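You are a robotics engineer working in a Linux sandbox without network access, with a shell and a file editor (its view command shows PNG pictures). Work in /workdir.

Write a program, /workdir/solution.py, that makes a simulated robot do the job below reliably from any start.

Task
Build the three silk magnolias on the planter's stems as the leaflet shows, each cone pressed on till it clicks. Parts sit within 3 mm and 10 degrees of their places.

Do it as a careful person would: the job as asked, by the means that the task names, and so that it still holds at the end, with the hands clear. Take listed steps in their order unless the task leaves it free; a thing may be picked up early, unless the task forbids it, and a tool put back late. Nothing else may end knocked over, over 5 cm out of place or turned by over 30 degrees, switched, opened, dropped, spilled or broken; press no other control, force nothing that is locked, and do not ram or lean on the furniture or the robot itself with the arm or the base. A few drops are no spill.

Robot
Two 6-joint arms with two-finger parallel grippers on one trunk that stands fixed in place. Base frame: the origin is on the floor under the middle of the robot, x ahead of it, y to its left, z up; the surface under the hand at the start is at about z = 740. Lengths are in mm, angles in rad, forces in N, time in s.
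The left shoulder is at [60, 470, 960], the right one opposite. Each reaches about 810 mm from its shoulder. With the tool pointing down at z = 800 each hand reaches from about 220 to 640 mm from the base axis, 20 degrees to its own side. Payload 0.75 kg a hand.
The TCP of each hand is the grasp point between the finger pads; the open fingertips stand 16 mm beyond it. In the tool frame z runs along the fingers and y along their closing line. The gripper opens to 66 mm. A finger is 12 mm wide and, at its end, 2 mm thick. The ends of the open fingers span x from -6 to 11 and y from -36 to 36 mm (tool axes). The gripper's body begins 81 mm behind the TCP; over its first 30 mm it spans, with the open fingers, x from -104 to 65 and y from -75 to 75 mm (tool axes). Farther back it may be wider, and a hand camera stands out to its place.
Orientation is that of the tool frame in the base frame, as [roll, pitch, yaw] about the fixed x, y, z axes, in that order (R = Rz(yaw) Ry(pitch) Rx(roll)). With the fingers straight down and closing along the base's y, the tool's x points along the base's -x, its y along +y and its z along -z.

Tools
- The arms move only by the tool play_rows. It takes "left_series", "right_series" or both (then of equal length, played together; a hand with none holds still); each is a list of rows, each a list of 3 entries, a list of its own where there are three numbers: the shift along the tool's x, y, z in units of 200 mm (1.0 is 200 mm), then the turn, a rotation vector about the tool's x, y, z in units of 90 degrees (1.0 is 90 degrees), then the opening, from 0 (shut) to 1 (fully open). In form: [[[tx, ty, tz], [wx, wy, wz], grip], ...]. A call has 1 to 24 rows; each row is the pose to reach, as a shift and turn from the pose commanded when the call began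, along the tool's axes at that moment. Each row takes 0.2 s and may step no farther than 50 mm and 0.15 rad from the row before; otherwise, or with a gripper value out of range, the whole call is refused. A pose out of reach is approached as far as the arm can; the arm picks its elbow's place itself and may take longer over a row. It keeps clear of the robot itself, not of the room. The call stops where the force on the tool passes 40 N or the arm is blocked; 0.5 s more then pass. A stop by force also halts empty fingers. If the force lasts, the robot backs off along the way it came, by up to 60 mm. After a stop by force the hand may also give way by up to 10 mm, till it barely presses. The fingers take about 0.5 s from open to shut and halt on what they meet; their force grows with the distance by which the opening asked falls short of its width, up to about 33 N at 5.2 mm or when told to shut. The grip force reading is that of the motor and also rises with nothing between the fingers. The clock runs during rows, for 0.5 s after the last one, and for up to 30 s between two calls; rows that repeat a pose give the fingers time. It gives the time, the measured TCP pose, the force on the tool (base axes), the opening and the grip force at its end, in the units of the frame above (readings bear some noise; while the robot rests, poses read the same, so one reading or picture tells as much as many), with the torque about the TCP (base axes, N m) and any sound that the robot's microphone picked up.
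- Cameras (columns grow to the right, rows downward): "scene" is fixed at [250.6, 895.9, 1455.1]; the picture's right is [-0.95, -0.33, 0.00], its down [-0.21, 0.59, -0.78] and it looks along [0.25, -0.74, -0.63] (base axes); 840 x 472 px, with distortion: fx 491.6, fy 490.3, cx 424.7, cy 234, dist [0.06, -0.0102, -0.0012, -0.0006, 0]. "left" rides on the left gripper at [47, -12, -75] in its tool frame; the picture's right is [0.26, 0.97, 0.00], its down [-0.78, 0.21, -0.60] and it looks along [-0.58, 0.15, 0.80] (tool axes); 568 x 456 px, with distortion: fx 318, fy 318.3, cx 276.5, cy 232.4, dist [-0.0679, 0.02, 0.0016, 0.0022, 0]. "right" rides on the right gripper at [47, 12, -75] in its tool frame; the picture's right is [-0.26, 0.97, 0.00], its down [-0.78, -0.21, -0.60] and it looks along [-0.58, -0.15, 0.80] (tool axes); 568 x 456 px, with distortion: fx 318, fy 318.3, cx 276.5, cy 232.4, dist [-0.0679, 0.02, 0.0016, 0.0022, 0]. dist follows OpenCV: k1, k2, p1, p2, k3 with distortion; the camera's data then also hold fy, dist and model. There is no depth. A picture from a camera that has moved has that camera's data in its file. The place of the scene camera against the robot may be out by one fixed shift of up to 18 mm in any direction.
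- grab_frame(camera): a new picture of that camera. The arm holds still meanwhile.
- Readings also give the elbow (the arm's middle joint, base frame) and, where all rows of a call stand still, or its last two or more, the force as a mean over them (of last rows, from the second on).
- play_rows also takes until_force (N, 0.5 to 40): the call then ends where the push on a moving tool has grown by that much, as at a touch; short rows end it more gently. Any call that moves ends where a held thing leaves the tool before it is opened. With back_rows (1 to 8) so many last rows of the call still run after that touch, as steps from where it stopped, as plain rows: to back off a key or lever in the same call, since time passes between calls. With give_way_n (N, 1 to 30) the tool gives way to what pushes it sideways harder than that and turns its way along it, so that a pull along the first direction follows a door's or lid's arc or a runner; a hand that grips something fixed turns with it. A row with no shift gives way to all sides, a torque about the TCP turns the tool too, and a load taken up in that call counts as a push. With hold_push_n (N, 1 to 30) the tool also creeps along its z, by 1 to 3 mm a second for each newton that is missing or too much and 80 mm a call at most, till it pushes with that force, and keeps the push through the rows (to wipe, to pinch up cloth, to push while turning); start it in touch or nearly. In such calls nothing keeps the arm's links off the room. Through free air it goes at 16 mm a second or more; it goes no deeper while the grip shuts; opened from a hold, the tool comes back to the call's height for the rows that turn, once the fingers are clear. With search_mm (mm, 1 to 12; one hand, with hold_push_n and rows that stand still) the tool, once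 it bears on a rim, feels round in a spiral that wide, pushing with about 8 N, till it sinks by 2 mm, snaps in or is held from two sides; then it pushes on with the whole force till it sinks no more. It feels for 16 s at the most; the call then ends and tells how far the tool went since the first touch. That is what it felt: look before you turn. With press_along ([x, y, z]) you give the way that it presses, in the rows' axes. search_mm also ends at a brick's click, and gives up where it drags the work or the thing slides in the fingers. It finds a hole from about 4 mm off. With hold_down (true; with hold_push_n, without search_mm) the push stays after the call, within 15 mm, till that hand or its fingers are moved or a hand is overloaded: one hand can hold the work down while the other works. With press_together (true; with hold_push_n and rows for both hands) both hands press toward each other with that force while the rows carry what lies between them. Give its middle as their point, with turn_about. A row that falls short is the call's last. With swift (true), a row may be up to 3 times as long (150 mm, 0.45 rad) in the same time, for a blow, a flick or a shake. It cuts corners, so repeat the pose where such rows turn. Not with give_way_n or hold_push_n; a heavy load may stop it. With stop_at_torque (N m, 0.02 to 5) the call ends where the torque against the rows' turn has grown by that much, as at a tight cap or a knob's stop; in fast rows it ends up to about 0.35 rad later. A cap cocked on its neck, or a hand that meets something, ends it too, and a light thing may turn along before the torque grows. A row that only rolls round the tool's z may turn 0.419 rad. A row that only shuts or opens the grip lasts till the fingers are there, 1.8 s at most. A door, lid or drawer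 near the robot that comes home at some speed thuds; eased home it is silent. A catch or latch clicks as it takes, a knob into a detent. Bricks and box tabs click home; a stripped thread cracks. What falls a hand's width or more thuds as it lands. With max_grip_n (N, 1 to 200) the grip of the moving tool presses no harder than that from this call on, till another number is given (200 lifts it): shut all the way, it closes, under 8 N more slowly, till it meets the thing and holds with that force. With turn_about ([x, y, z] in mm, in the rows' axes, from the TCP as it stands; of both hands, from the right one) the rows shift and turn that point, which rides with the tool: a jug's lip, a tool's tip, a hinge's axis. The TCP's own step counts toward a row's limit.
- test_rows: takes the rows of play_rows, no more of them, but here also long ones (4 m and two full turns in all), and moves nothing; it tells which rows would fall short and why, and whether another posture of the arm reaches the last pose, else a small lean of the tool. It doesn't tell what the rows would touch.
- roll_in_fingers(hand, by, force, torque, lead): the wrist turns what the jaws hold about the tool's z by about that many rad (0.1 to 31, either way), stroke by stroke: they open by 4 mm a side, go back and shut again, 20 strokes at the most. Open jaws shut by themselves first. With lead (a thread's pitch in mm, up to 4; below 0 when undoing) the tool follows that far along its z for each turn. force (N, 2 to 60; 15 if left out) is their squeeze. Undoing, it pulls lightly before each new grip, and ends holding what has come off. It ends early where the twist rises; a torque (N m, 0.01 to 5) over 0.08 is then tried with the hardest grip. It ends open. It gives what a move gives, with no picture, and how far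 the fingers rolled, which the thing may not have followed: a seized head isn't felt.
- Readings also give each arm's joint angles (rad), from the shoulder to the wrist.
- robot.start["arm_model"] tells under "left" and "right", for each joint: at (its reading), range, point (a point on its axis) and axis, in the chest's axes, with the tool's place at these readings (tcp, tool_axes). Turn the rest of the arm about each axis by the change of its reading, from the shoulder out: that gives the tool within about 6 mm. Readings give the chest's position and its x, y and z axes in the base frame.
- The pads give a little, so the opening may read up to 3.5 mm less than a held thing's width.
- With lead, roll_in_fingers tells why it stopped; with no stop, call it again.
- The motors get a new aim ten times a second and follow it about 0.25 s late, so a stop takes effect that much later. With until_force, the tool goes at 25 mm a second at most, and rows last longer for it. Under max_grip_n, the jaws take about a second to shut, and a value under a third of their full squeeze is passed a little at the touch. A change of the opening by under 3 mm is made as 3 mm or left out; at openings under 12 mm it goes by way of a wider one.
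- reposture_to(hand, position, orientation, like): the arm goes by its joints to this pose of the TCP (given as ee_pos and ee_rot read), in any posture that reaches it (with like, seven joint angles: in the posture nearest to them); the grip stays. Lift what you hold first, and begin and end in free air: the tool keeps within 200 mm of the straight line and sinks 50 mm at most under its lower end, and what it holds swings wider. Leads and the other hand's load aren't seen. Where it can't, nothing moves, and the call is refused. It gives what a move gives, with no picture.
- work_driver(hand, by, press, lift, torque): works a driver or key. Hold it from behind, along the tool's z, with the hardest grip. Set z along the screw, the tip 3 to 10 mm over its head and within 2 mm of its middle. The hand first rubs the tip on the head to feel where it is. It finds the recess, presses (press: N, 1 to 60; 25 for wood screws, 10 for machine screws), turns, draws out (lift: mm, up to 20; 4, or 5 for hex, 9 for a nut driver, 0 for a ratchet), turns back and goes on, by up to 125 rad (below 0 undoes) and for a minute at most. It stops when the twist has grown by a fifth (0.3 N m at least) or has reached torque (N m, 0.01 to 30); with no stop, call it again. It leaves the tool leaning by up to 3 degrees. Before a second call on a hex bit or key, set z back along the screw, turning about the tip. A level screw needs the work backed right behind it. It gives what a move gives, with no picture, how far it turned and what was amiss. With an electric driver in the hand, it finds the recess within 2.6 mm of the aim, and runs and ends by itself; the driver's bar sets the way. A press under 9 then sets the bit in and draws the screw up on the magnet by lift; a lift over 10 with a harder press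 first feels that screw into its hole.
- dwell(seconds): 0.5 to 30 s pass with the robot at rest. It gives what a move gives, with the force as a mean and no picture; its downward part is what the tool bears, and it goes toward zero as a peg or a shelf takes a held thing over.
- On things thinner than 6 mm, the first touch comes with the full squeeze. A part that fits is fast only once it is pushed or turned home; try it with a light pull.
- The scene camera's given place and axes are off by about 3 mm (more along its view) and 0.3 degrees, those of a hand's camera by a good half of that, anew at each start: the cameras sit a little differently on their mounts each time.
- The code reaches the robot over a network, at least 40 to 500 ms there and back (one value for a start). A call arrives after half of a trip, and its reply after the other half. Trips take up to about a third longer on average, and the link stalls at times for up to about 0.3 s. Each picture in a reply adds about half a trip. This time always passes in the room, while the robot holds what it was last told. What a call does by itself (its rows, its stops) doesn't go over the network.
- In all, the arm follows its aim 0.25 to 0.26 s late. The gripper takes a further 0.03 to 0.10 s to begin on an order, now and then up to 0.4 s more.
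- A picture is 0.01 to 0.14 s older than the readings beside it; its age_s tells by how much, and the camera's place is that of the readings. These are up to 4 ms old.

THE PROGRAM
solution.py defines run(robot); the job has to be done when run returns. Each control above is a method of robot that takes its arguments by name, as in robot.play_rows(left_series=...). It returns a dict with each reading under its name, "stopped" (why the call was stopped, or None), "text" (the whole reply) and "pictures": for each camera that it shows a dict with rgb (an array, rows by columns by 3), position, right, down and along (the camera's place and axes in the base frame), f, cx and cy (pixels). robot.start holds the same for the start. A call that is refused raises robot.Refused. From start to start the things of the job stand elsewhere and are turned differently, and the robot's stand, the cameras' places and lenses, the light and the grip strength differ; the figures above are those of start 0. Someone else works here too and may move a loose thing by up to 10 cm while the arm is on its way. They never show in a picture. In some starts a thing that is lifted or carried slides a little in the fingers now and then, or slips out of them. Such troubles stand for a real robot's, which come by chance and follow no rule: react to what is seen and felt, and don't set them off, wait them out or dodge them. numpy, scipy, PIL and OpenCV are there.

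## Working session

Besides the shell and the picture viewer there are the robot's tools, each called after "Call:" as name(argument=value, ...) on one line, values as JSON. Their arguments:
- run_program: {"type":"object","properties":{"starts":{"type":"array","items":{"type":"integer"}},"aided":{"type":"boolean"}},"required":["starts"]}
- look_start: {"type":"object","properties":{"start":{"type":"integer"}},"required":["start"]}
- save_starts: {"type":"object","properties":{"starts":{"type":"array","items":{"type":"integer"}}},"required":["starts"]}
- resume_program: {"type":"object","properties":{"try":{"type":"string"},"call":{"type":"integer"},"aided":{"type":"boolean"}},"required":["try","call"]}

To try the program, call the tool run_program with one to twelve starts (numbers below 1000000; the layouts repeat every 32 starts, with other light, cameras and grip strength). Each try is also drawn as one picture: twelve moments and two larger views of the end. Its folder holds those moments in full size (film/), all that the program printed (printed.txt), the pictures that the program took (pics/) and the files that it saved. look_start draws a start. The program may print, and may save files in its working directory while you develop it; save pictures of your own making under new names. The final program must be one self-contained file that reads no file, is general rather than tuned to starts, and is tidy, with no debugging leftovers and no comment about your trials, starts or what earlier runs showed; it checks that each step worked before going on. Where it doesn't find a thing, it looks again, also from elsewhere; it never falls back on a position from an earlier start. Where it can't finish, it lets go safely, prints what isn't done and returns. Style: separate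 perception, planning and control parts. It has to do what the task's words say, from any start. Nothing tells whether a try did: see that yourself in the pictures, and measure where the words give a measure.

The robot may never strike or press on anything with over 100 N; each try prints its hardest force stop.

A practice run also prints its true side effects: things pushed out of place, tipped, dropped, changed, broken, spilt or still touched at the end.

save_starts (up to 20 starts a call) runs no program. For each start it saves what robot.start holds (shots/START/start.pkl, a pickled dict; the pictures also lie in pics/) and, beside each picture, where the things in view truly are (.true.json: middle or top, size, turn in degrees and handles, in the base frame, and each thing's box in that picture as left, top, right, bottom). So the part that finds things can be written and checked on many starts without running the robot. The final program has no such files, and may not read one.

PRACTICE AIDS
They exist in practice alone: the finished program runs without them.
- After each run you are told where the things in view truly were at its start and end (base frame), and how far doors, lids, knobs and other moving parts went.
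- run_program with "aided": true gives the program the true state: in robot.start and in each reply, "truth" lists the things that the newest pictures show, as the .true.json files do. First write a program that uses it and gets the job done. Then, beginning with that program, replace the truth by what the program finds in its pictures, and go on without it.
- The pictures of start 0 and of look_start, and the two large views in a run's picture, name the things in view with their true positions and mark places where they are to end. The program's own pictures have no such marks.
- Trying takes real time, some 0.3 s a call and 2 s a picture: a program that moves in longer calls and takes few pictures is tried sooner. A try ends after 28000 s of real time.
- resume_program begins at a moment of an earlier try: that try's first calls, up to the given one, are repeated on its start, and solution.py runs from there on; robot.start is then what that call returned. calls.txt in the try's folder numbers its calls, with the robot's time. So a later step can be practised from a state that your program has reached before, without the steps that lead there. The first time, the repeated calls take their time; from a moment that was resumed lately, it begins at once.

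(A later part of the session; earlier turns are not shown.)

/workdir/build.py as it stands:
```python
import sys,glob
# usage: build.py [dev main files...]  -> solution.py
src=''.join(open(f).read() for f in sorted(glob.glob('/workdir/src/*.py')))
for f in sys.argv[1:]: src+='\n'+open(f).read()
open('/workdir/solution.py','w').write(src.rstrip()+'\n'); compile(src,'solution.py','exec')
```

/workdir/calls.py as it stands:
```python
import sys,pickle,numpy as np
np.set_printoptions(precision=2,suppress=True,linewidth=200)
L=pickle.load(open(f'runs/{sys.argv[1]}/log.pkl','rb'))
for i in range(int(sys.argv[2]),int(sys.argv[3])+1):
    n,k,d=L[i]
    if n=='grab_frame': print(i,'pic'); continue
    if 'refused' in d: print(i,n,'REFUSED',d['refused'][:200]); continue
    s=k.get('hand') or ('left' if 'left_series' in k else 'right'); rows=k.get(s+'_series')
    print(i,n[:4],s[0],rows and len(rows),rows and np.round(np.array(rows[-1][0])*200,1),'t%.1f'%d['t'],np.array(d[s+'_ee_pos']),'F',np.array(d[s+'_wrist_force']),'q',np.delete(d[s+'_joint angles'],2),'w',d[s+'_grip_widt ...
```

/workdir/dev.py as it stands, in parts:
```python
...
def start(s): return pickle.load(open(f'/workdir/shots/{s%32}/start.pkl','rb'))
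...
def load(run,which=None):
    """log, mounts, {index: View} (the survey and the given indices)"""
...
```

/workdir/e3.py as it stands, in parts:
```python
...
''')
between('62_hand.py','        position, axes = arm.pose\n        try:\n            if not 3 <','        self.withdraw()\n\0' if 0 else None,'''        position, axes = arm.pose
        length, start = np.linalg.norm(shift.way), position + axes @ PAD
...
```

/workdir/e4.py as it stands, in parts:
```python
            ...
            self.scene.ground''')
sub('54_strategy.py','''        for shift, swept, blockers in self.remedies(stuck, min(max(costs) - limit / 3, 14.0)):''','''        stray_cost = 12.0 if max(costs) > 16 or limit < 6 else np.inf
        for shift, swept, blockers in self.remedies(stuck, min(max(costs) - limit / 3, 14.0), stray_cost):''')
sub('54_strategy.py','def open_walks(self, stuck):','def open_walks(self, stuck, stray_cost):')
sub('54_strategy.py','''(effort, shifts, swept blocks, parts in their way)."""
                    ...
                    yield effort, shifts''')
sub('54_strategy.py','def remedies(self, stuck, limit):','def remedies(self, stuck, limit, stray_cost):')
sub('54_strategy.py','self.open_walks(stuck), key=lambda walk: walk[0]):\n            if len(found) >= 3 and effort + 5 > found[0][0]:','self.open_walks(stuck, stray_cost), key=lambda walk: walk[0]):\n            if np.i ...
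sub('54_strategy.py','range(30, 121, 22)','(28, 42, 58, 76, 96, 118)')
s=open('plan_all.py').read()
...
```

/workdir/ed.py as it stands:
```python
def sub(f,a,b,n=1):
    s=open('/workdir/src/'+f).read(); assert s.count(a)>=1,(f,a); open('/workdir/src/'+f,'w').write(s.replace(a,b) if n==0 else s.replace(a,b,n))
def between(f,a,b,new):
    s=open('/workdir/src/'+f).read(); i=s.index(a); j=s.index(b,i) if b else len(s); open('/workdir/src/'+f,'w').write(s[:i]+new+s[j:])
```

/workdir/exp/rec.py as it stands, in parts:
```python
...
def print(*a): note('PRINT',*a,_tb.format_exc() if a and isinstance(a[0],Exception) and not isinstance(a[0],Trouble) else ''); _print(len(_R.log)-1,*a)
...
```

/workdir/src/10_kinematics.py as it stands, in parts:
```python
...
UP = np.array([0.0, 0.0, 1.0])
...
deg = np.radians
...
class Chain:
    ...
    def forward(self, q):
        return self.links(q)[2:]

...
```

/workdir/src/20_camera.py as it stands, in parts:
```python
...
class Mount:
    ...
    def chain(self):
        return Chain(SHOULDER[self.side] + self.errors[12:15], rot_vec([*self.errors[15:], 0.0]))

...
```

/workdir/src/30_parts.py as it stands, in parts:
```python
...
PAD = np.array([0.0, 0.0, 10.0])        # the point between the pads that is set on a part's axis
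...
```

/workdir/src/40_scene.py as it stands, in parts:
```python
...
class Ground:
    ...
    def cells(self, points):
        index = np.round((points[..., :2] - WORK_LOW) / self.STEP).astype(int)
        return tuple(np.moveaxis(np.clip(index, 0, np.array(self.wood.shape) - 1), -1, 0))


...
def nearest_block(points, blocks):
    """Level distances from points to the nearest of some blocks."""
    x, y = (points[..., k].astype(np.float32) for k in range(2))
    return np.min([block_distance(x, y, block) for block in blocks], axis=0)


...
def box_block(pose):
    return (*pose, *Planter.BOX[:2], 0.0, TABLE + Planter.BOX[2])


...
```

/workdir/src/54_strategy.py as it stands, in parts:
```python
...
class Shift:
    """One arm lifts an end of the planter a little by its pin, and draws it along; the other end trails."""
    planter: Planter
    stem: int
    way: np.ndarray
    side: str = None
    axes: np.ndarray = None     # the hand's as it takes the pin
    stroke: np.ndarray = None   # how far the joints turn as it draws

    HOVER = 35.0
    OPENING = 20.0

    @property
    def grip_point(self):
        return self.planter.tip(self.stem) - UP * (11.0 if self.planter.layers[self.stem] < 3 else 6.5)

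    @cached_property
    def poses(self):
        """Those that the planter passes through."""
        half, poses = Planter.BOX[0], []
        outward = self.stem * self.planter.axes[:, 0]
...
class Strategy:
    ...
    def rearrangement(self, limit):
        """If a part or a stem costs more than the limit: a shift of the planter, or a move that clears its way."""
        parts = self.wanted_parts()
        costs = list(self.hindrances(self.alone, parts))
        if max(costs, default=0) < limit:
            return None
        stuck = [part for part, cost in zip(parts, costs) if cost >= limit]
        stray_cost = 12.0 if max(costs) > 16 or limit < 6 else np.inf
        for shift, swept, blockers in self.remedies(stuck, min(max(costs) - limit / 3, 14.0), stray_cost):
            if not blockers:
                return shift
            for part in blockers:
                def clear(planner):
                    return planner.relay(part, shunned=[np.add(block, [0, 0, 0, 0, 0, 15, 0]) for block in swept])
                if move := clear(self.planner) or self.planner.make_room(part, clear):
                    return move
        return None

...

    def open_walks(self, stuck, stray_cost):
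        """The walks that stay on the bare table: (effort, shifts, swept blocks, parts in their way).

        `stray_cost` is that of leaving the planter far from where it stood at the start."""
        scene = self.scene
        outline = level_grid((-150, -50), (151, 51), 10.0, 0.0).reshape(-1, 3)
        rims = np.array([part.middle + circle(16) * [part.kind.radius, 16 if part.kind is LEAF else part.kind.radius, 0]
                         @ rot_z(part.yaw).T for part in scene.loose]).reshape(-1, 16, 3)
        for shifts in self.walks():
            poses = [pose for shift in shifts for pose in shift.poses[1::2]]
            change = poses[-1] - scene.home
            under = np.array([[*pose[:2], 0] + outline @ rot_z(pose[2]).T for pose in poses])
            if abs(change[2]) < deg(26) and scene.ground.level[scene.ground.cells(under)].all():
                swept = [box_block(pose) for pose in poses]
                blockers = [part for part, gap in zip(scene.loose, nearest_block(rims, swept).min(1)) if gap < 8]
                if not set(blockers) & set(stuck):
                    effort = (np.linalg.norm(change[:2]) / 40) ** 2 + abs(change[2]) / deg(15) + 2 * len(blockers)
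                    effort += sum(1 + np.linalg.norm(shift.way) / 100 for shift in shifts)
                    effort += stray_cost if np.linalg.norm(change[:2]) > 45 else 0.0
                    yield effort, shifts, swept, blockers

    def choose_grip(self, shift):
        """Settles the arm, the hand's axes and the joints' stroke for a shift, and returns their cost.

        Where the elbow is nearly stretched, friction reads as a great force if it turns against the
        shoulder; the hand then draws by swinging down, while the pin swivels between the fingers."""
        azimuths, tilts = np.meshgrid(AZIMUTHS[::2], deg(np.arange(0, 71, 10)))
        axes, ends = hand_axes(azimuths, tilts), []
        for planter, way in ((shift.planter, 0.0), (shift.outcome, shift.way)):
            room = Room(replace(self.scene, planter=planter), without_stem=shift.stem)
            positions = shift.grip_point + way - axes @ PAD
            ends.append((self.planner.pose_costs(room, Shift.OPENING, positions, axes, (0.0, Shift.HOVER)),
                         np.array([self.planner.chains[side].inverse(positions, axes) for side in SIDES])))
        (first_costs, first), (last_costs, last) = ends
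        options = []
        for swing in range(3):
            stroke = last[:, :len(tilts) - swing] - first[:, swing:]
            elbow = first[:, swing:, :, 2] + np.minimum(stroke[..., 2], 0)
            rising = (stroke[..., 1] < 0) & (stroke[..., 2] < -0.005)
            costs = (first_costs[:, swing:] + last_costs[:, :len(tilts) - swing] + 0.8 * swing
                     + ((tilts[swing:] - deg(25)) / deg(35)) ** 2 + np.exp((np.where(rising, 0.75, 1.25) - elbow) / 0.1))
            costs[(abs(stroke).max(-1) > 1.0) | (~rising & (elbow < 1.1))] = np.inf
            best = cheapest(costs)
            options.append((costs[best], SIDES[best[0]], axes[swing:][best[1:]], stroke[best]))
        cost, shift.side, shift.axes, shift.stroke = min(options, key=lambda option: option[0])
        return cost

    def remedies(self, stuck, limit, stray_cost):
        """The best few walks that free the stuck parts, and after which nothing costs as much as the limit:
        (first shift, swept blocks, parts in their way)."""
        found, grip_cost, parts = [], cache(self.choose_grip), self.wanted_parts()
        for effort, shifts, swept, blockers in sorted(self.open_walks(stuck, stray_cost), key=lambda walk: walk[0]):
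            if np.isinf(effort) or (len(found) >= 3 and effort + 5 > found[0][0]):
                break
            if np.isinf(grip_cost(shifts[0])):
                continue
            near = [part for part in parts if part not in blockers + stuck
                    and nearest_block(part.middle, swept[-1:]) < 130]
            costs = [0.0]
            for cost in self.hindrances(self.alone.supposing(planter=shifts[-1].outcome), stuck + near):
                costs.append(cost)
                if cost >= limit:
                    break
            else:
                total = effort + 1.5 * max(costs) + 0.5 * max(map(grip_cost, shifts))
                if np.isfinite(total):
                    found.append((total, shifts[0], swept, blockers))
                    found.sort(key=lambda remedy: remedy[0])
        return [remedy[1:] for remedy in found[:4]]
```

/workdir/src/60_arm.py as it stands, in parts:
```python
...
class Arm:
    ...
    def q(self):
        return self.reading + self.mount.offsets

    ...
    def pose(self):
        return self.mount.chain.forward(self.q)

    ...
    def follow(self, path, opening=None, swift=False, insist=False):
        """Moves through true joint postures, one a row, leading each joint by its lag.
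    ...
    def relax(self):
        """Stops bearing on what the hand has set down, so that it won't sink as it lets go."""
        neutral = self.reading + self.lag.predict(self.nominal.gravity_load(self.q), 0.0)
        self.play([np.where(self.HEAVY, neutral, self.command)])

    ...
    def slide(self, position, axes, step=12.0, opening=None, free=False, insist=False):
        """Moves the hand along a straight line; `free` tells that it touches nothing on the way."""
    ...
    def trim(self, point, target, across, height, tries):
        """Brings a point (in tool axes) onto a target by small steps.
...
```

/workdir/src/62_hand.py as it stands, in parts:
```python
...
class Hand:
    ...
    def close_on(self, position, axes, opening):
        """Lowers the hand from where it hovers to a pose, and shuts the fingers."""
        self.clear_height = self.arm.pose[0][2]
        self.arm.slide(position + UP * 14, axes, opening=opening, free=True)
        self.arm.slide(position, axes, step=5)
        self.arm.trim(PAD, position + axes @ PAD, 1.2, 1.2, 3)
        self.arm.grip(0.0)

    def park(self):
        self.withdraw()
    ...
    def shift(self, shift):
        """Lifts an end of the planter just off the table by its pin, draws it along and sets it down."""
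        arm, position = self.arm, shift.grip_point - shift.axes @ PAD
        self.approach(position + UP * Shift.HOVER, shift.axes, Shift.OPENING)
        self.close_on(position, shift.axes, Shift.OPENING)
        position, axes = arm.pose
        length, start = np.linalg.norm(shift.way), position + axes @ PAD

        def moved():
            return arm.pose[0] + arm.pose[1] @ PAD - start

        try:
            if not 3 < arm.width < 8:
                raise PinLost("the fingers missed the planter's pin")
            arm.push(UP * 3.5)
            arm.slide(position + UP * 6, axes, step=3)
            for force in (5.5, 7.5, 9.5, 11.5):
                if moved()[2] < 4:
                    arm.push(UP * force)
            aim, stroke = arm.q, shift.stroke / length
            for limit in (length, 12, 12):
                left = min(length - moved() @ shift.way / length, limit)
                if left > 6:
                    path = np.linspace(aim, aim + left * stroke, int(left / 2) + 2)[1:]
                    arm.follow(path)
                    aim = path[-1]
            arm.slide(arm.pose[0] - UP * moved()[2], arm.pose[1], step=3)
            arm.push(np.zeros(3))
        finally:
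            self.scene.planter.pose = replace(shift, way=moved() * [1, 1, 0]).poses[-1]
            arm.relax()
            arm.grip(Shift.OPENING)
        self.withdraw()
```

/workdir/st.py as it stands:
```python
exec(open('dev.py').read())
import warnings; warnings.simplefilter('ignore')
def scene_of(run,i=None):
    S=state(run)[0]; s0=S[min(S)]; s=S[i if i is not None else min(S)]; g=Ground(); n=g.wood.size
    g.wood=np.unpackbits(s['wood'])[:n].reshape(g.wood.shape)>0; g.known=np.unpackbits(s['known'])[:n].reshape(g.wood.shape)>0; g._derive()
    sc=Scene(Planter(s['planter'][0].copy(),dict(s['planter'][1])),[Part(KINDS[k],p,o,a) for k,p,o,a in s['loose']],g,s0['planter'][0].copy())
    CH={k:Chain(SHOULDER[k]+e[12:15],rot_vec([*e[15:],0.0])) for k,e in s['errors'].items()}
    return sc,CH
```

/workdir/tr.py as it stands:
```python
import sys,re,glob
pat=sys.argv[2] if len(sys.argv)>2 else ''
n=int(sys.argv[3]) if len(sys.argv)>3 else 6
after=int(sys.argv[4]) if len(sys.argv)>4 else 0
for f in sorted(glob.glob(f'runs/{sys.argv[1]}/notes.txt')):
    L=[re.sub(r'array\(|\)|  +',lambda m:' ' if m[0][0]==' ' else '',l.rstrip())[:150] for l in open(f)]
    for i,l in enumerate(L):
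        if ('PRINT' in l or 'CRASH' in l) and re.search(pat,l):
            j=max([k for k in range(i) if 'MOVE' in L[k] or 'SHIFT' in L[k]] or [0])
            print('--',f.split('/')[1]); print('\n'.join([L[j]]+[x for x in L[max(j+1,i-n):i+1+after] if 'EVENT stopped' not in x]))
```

View /workdir/v/a.png

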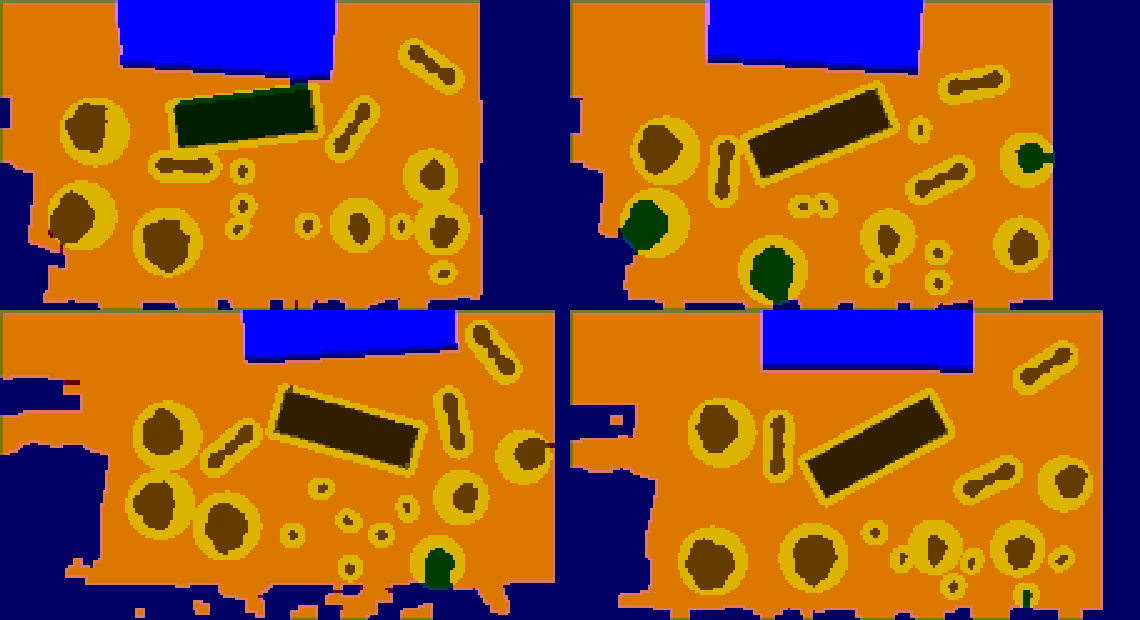

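```bash
cd /workdir; export OMP_NUM_THREADS=1 OPENBLAS_NUM_THREADS=1
cat > e5.py <<'E'
from ed import *
sub('54_strategy.py','''        stray_cost = 12.0 if max(costs) > 16 or limit < 6 else np.inf
''','')
sub('54_strategy.py',', 14.0), stray_cost):',', 14.0)):')
sub('54_strategy.py','def open_walks(self, stuck, stray_cost):','def open_walks(self, stuck):')
sub('54_strategy.py','''parts in their way).

        `stray_cost` is that of leaving the planter far from where it stood at the start."""
        scene = self.scene''','''parts in their way)."""
        scene = self.scene
        level = scene.ground.level | (nearest_block(scene.ground.grid, [box_block(scene.planter.pose)]) < 16)''')
sub('54_strategy.py','scene.ground.level[scene.ground.cells(under)]','level[scene.ground.cells(under)]')
sub('54_strategy.py','effort += stray_cost if np.linalg.norm(change[:2]) > 45 else 0.0','effort += 2.5 * (np.linalg.norm(change[:2]) > 45)')
sub('54_strategy.py','def remedies(self, stuck, limit, stray_cost):','def remedies(self, stuck, limit):')
sub('54_strategy.py','self.open_walks(stuck, stray_cost), key=lambda walk: walk[0]):\n            if np.isinf(effort) or (len(found) >= 3 and effort + 5 > found[0][0]):','self.open_walks(stuck), key=lambda walk: walk[0]):\n            if len(found) >= 3 and effort + 5 > found[0][0]:')
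sub('54_strategy.py','0.5 * max(map(grip_cost, shifts))','0.7 * sum(map(grip_cost, shifts))')
sub('54_strategy.py','''                     + ((tilts[swing:] - deg(25)) / deg(35)) ** 2 + np.exp((np.where(rising, 0.75, 1.25) - elbow) / 0.1))
''','''                     + ((tilts[swing:] - deg(25)) / deg(35)) ** 2
                     + np.minimum(np.exp((1.25 - elbow) / 0.1), 8.0 - 3 * elbow))
''')
between('62_hand.py','            aim, stroke = arm.q, shift.stroke / length','            arm.slide(arm.pose[0] - UP * moved()[2]','''            aim = arm.q + shift.stroke
            arm.follow(np.linspace(arm.q, aim, int(np.linalg.norm(shift.way) / 2.5))[1:])
            aim, axes = arm.mount.chain.forward(aim)
            for _ in range(3 if arm.q[2] > Shift.STRETCHED else 0):
                short = shift.way + UP * 6 - moved()
                if np.linalg.norm(short) > 7:
                    aim = aim + short / max(np.linalg.norm(short) / 12, 1)
                    arm.slide(aim, axes, step=3)
''')
sub('62_hand.py','length, start = np.linalg.norm(shift.way), position + axes @ PAD','start = position + axes @ PAD')
sub('54_strategy.py','''    OPENING = 20.0
''','''    OPENING = 20.0
    STRETCHED = 1.1             # the elbow's angle below which its friction may stop the move
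''')
sub('54_strategy.py','(elbow < 1.1)','(elbow < Shift.STRETCHED)')
E
python3 e5.py; python3 build.py exp/rec.py
(python3 plan_all.py 0 3 6 10 13 21 24 28 > o1.txt 2>&1 & python3 plan_all.py 2 5 7 11 14 23 26 30 > o2.txt 2>&1; wait); cat o1.txt o2.txt | sort -n | sed -E 's/ [lwnsc][LR][0-3]\b//g'; python3 tr.py 021_start3 'askew|sticks|row 1 ' 12 1 | cut -c1-130
```

```text
0 OK 21 moved 42 -16 SHIFT[l-1 -41,-10,-16 e0.89 sw20] sL> lR> nR> cR> cL> 28s
2 OK 21 moved 47 -15 sR> SHIFT[r1 -30,36,-15 e1.44 sw0] lL> cR> cL> wL7 cL> 55s
3 OK 20 moved 31 12 SHIFT[l-1 -29,11,12 e1.17 sw0] cL> lR4 wL> wL> nR> cR4 cR4 47s
5 OK 23 moved 37 12 SHIFT[l1 -26,26,12 e1.26 sw0] cL> lR> nR> nR> sL4 cR> cR> cL> 43s
6 OK 24 moved 77 7 nL> SHIFT[l1 -41,4,16 e1.55 sw0] sR> sL> SHIFT[l1 0,-25,3 e1.85 sw0] SHIFT[r-1 -28,-14,-12 e1.34 sw0] cL> cL> nR5 cL4 cR5 cL> 67s
7 OK 20 moved 27 8 SHIFT[l-1 -26,9,8 e1.26 sw0] cR> lR> cR> cR> 19s
10 OK 20 moved 25 -3 SHIFT[r1 1,25,-3 e1.60 sw0] sL> lL4 lR4 wL> nR> sL> cL4 cR5 18s
11 OK 21 moved 31 -12 SHIFT[r1 -31,-2,-12 e1.34 sw0] sL> cR> cR> wL5 sL6 cR> cR> 53s
13 OK 23 moved 42 16 SHIFT[l-1 -41,7,16 e1.61 sw0] sL> cL> lR> nR> cL> cL> cL> 68s
14 OK 22 moved 40 -19 SHIFT[r-1 -24,10,-3 e1.47 sw0] SHIFT[r1 -1,-42,-16 e1.22 sw0] lL7 cL> wL> wR4 sR> cL> cR5 cL> 95s
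21 OK 22 moved 66 1 SHIFT[r1 -24,28,-12 e1.34 sw0] SHIFT[l-1 -30,11,12 e1.61 sw0] cL> lL> nR> cR5 cR> cR> 31s
23 OK 19 moved 28 -0 SHIFT[l-1 -13,25,-0 e1.44 sw0] lR> wL> nR> cR5 19s
24 OK 19 moved 28 0 SHIFT[r-1 5,-28,0 e1.34 sw0] wL> wR4 nR> cL> 17s
26 OK 23 moved 31 -24 SHIFT[l1 10,28,-7 e1.63 sw0] SHIFT[l-1 -39,-15,-16 e1.18 sw0] cL> cR> lR> nR> cL> cR> 68s
28 OK 22 moved 23 -9 SHIFT[r1 -22,-1,-9 e1.44 sw0] sL> cR> cL> lR5 nR> cR7 cL> cR> 34s
30 OK 22 moved 26 -3 SHIFT[r-1 -5,-25,-3 e1.36 sw0] lR> wL> wL> sL> cR> cL> 20s
-- 021_start3
358 590 MOVE narrow petal ring [366. 112.] left [315. 35.] -> 1 1.7
360 593 refind ([-0.1, -0.2], '8' TRUE d[-1. -5. 10.] yaw1 tilt0
365 600 grip 12.8 [365.9 111.2 752.1]
367 602 hold ([-0.6, 0.2, -1. ], '0.9' w 12.8 TRUE d[-1. -5. 9.] yaw7 tilt1
367 602 PRINT the narrow petal ring sits too far askew in the fingers
370 608 lower [ 0.3 0.4 -0.9]
-- 021_start3
458 740 MOVE stamen ring [331. -82.] left [270. 35.] -> 1 1.8
460 745 refind ([-0.2, 0.1], '0' TRUE d[-2. -3. 0.] yaw-88 tilt0
464 750 grip 22.9 [331.8 -83.4 749.8]
466 752 hold ([ 1.1, 0.1, -0.3], '-0.2' w 22.9 TRUE d[-2. -3. -1.] yaw-47 tilt0
468 758 hold ([ 0., -0., 0.], '0.0' w 22.9 TRUE d[-1. -3. -0.] yaw-47 tilt0
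471 761 pin [-0.2 -0.2]
477 768 sink [ 2.6 -1.5 -0.9] elbow 0.74
478 769 sink [ 2.5 -2. -7.4] elbow 0.74
478 769 entered [ 2.5 -2. -7.4] pinerr [-0.66 0.07 0. ]
481 774 lower [ 1.9 -1.7 10.1]
481 774 PRINT the stamen ring sticks on the pin
486 786 lower [ 3.5 -0.4 0.1]
-- 021_start3
553 875 MOVE cone [ 451. -198.] right [ 0. -45.] -> -1 3.6
556 885 pinS [0.3 0.3]
558 890 refind ([ 2.7, -0.4], '2' TRUE d[-5. -3. 0.] yaw-2 tilt92
564 898 PRINT the right arm was stopped: stopped in row 1 (right hand: the force on the tool passed its limit at 40 N (the reading
565 900 MOVE cone [426. -80.] right [ 0. -45.] -> -1 4.4
```

```bash
cd /workdir; export OMP_NUM_THREADS=1 OPENBLAS_NUM_THREADS=1; python3 calls.py 021_start3 558 566 | cut -c1-175; python3 calls.py 021_start3 468 482 | cut -c1-150; grep -h "turn " runs/02[01]_*/notes.txt | awk '{print $4, ($5=="None"?"None":"ok")}' | sort | uniq -c
```

```text
558 pic
559 play r 6 [20.4  3.5 30.9] t892.2 [ 444.8 -183.3  774.2] F [-4.2 -3.3  5.4] q [ 0.77  0.57  2.12 -2.31  0.45  2.67] w 26.6   
560 play r 5 [10.7  0.9  9.4] t893.8 [ 444.8 -183.3  761. ] F [-5.1 -5.2  7.7] q [ 0.78  0.61  2.11 -2.36  0.47  2.72] w 26.8   
561 play r 2 [ 1.9 -0.6  0.7] t894.8 [ 445.3 -182.8  761. ] F [-7.9 -4.5 11.6] q [ 0.78  0.62  2.11 -2.37  0.48  2.73] w 26.8   
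562 play r 2 [ 2.3 -0.1 -0. ] t895.8 [ 445.5 -182.9  761. ] F [-8.4 -5.6 11.3] q [ 0.78  0.62  2.1  -2.36  0.48  2.73] w 26.8   
563 play r 2 [ 0.6 -0.1 -0. ] t896.8 [ 445.5 -182.9  761. ] F [-8.1 -5.9 10. ] q [ 0.78  0.62  2.1  -2.36  0.48  2.73] w 26.8   
564 play r 1 [0. 0. 0.] t897.9 [ 447.8 -186.8  761.2] F [1.5 1.9 0.4] q [ 0.77  0.62  2.1  -2.35  0.48  2.73] w 14.2 stopped in row 1 (right hand): the force on the tool passe
565 play r 7 [-52.1  -1.4 -44.1] t899.9 [ 451.1 -187.3  823.5] F [ 5.3  5.6 -8.5] q [ 0.77  0.43  2.13 -2.08  0.4   2.43] w 14.2   
566 repo r None None t901.4 [ 450.8 -187.8  824.1] F [ 4.5  4.8 -6.9] q [ 0.77  0.43  2.13 -2.07  0.4   2.42] w 14.2   
468 pic
469 play l 6 [-13.    0.2  14.3] t760.0 [599.9  59.8 930.8] F [-2.2  0.5  1.2] q [0.6  0.88 0.73 0.22 0.96 2.79] w 22.9   
470 play l 2 [-1.1 -0.5  1.4] t761.0 [599.9  60.  929.5] F [ 1.9 -2.1  4. ] q [0.6  0.88 0.74 0.22 0.95 2.79] w 22.9   
471 pic
472 play l 2 [ 1.7  0.8 -0. ] t762.1 [599.3  59.2 924.9] F [ 7.5 -5.3  2. ] q [0.6  0.88 0.75 0.23 0.94 2.79] w 22.9   
473 play l 2 [ 18.7   0.1 -21.2] t763.1 [600.9  58.3 936.9] F [ 7.3 -5.1 -3.8] q [0.59 0.85 0.76 0.24 0.92 2.78] w 22.9   
474 play l 2 [-8.2  0.5 11.6] t764.1 [601.3  57.4 937.8] F [-11.5   7.   -1.5] q [0.59 0.85 0.76 0.25 0.92 2.78] w 22.9   
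475 play l 2 [-5.1 -0.6  5.3] t765.1 [600.8  57.3 933.9] F [-13.8  10.4  -1.4] q [0.59 0.86 0.76 0.25 0.92 2.78] w 22.9   
476 play l 2 [-2.1  0.2  2.6] t766.1 [600.7  57.4 930.6] F [-12.3   7.1  -0.1] q [0.59 0.87 0.76 0.25 0.92 2.78] w 22.9   
477 play l 5 [-10.4  -0.3  12.5] t767.7 [602.3  57.3 925. ] F [-17.4  12.    3.7] q [0.59 0.89 0.74 0.24 0.93 2.79] w 22.9   
478 play l 5 [-4.4 -0.1  5.4] t769.2 [602.3  56.7 918.5] F [-6.   4.9  6.8] q [0.59 0.9  0.74 0.24 0.92 2.79] w 22.9   
479 play l 5 [  9.1   2.5 -13.8] t770.8 [600.9  57.1 918.3] F [ 19.4 -13.2   2.6] q [0.6  0.87 0.8  0.24 0.88 2.77] w 22.9   
480 play l 5 [-10.3   0.1  13.2] t772.4 [601.2  57.  918. ] F [ 3.9 -2.8  8.8] q [0.6  0.87 0.79 0.24 0.88 2.77] w 22.9   
481 play l 5 [-7.5 -0.   9.4] t774.0 [601.4  57.1 916.9] F [-11.7   8.4  11.9] q [0.6  0.88 0.79 0.24 0.88 2.77] w 22.9   
482 play l 6 [ 44.    2.7 -59.6] t775.8 [599.8  55.5 947.2] F [ 1.5 -0.7 -5.9] q [0.6  0.87 0.7  0.22 0.97 2.8 ] w 22.9   
    143 1 ok
```

```bash
cd /workdir; export OMP_NUM_THREADS=1 OPENBLAS_NUM_THREADS=1
cat > gz.py <<'E'
import sys,re,glob,numpy as np,pickle
tips={'leaf':3.3,'wide':3.7,'narrow':4.5,'stamen':0.7,'cone':1.5}
for f in sorted(glob.glob(f'runs/{sys.argv[1]}/notes.txt')):
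    L=pickle.load(open(f.replace('notes.txt','log.pkl'),'rb')); out={'left':[],'right':[]}; cur=None
    for l in open(f):
        if ' MOVE ' in l:
            m=re.search(r'MOVE (?:pink )?(\w+).*\] (left|right) \[\s*(\S+)\s+(\S+)\s*\]',l); cur=m.groups()
        elif ' grip ' in l and cur:
            z=float(l.replace(']',' ').split()[-1]); t=np.radians(float(cur[3])); i=int(l.split()[0])
            dz=z-740-tips[cur[0]]-6*(abs(np.sin(t))+np.cos(t))
            out[cur[1]].append('%s%.1f%s'%(cur[0][0],dz,'!%d'%L[i-1][2][cur[1]+'_wrist_force'][2] if dz>1.3 else '')); cur=None
    print(f.split('/')[1],'L',*out['left'],'| R',*out['right'])
E
python3 gz.py '02[01]_*'
```

```text
020_start14 L l-1.6 w-0.5 w1.4!7 w-1.6 s-0.2 s-1.2 c-0.3 c1.0 | R l-0.6 l-0.6 l-0.6 n1.1 w-1.0 n0.3 n-0.2
020_start21 L c0.1 c149.0!-2 l1.0 c-1.3 l2.3!5 l0.1 w-1.0 w0.0 w-0.4 n-0.7 n-0.1 s1.5!-6 s-0.5 c0.9 c-0.8 c0.7 | R l-1.0 n0.5 n2.6!10 s-0.9 c1.0 c1.2 c1.3!1
020_start3 L l-0.1 w-0.4 w0.2 w0.0 w0.3 n-0.9 s-0.8 c0.8 | R l0.0 l-0.8 w0.1 w1.1 n1.2 n2.4!23 n0.1 s0.9 s-0.4 c1.8!7 c0.7 c-0.4 c1.0
020_start5 L l0.0 w0.0 w-0.3 w0.2 n-0.1 s0.6 s1.4!-7 c-0.5 c0.4 | R l-0.1 l-0.3 n0.8 n1.4!27 n0.8 s0.0 c0.0 c0.9 c0.6 c1.0
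021_start0 L l0.9 l0.2 w0.1 w0.7 n-1.4 n0.1 s1.1 s0.4 c-0.4 c0.3 c1.5!4 | R l1.0 n1.6!12 c0.1
021_start14 L s-0.9 l-0.6 w0.0 w0.9 w-0.8 s-0.1 s1.0 s-0.5 c0.0 c0.0 c0.5 c-0.7 c0.2 | R l0.3 l-0.6 n1.6!10 w0.1 n-0.4 n1.0 n0.6 s-0.7 c1.1
021_start2 L c-0.9 l0.7 l1.1 w-0.1 w0.9 w0.8 w0.8 w-1.0 n0.0 s1.2 c-0.4 c0.2 c0.2 c0.4 | R s0.2 c1.5!7 l-0.9 l0.6 w-1.3 n-0.6 n-0.8 s0.5 s0.4 c1.6!23
021_start23 L l0.7 l0.6 w-0.3 w0.4 w-1.3 n0.6 n0.6 s0.0 s-0.3 c1.3!7 | R l-0.2 l1.1 w-1.2 n-0.1 n0.4 s-0.2 c0.7 c0.2
021_start26 L l0.4 l-0.1 l-1.2 l-0.8 w-0.2 w-0.3 w-0.8 w1.3!3 n0.0 n0.2 s0.1 s-1.7 c1.0 c0.4 c0.8 | R c0.7 l0.3 l0.1 n0.7 n2.1!9 s-0.6 c1.1 c-0.0
021_start3 L l-0.6 w0.8 w0.6 w1.2 w0.5 n-0.8 n-0.7 s0.7 s-0.4 c1.2 | R l0.5 l-0.9 w0.6 w-0.7 n-0.3 n2.0!23 n0.5 s-0.9 s0.0 c1.7!10 c-0.4 c-0.5 c1.4!11
021_start5 L l0.0 l0.7 w0.4 w-0.4 w0.1 n-0.4 n-0.2 s0.2 s0.7 c0.0 c1.5!6 | R l0.4 l6.2!11 l0.5 n0.0 n1.4!17 n1.2 s1.2 c-0.6 c0.8 c0.6 c1.2
021_start6 L n2.3!19 c0.0 l0.1 l-1.6 w0.5 w0.2 w-0.5 n0.4 n0.5 s-0.4 s1.2 c0.1 c1.4!6 c-0.9 c1.5!11 | R l-1.0 l1.7!5 n0.1 n3.8!9 s-0.2 c1.2
```

```bash
cd /workdir; export OMP_NUM_THREADS=1 OPENBLAS_NUM_THREADS=1
python3 - <<'E'
from ed import *
sub('62_hand.py','''        self.arm.trim(PAD, position + axes @ PAD, 1.2, 1.2, 3)
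''','''        self.arm.trim(PAD, position + axes @ PAD, 1.2, 1.2, 3)
        if self.arm.pose[0][2] > position[2] + 1.2:     # a fingertip rests on something
            self.arm.relax()
''')
E
python3 build.py exp/rec.py
```

```text
(no output)
```

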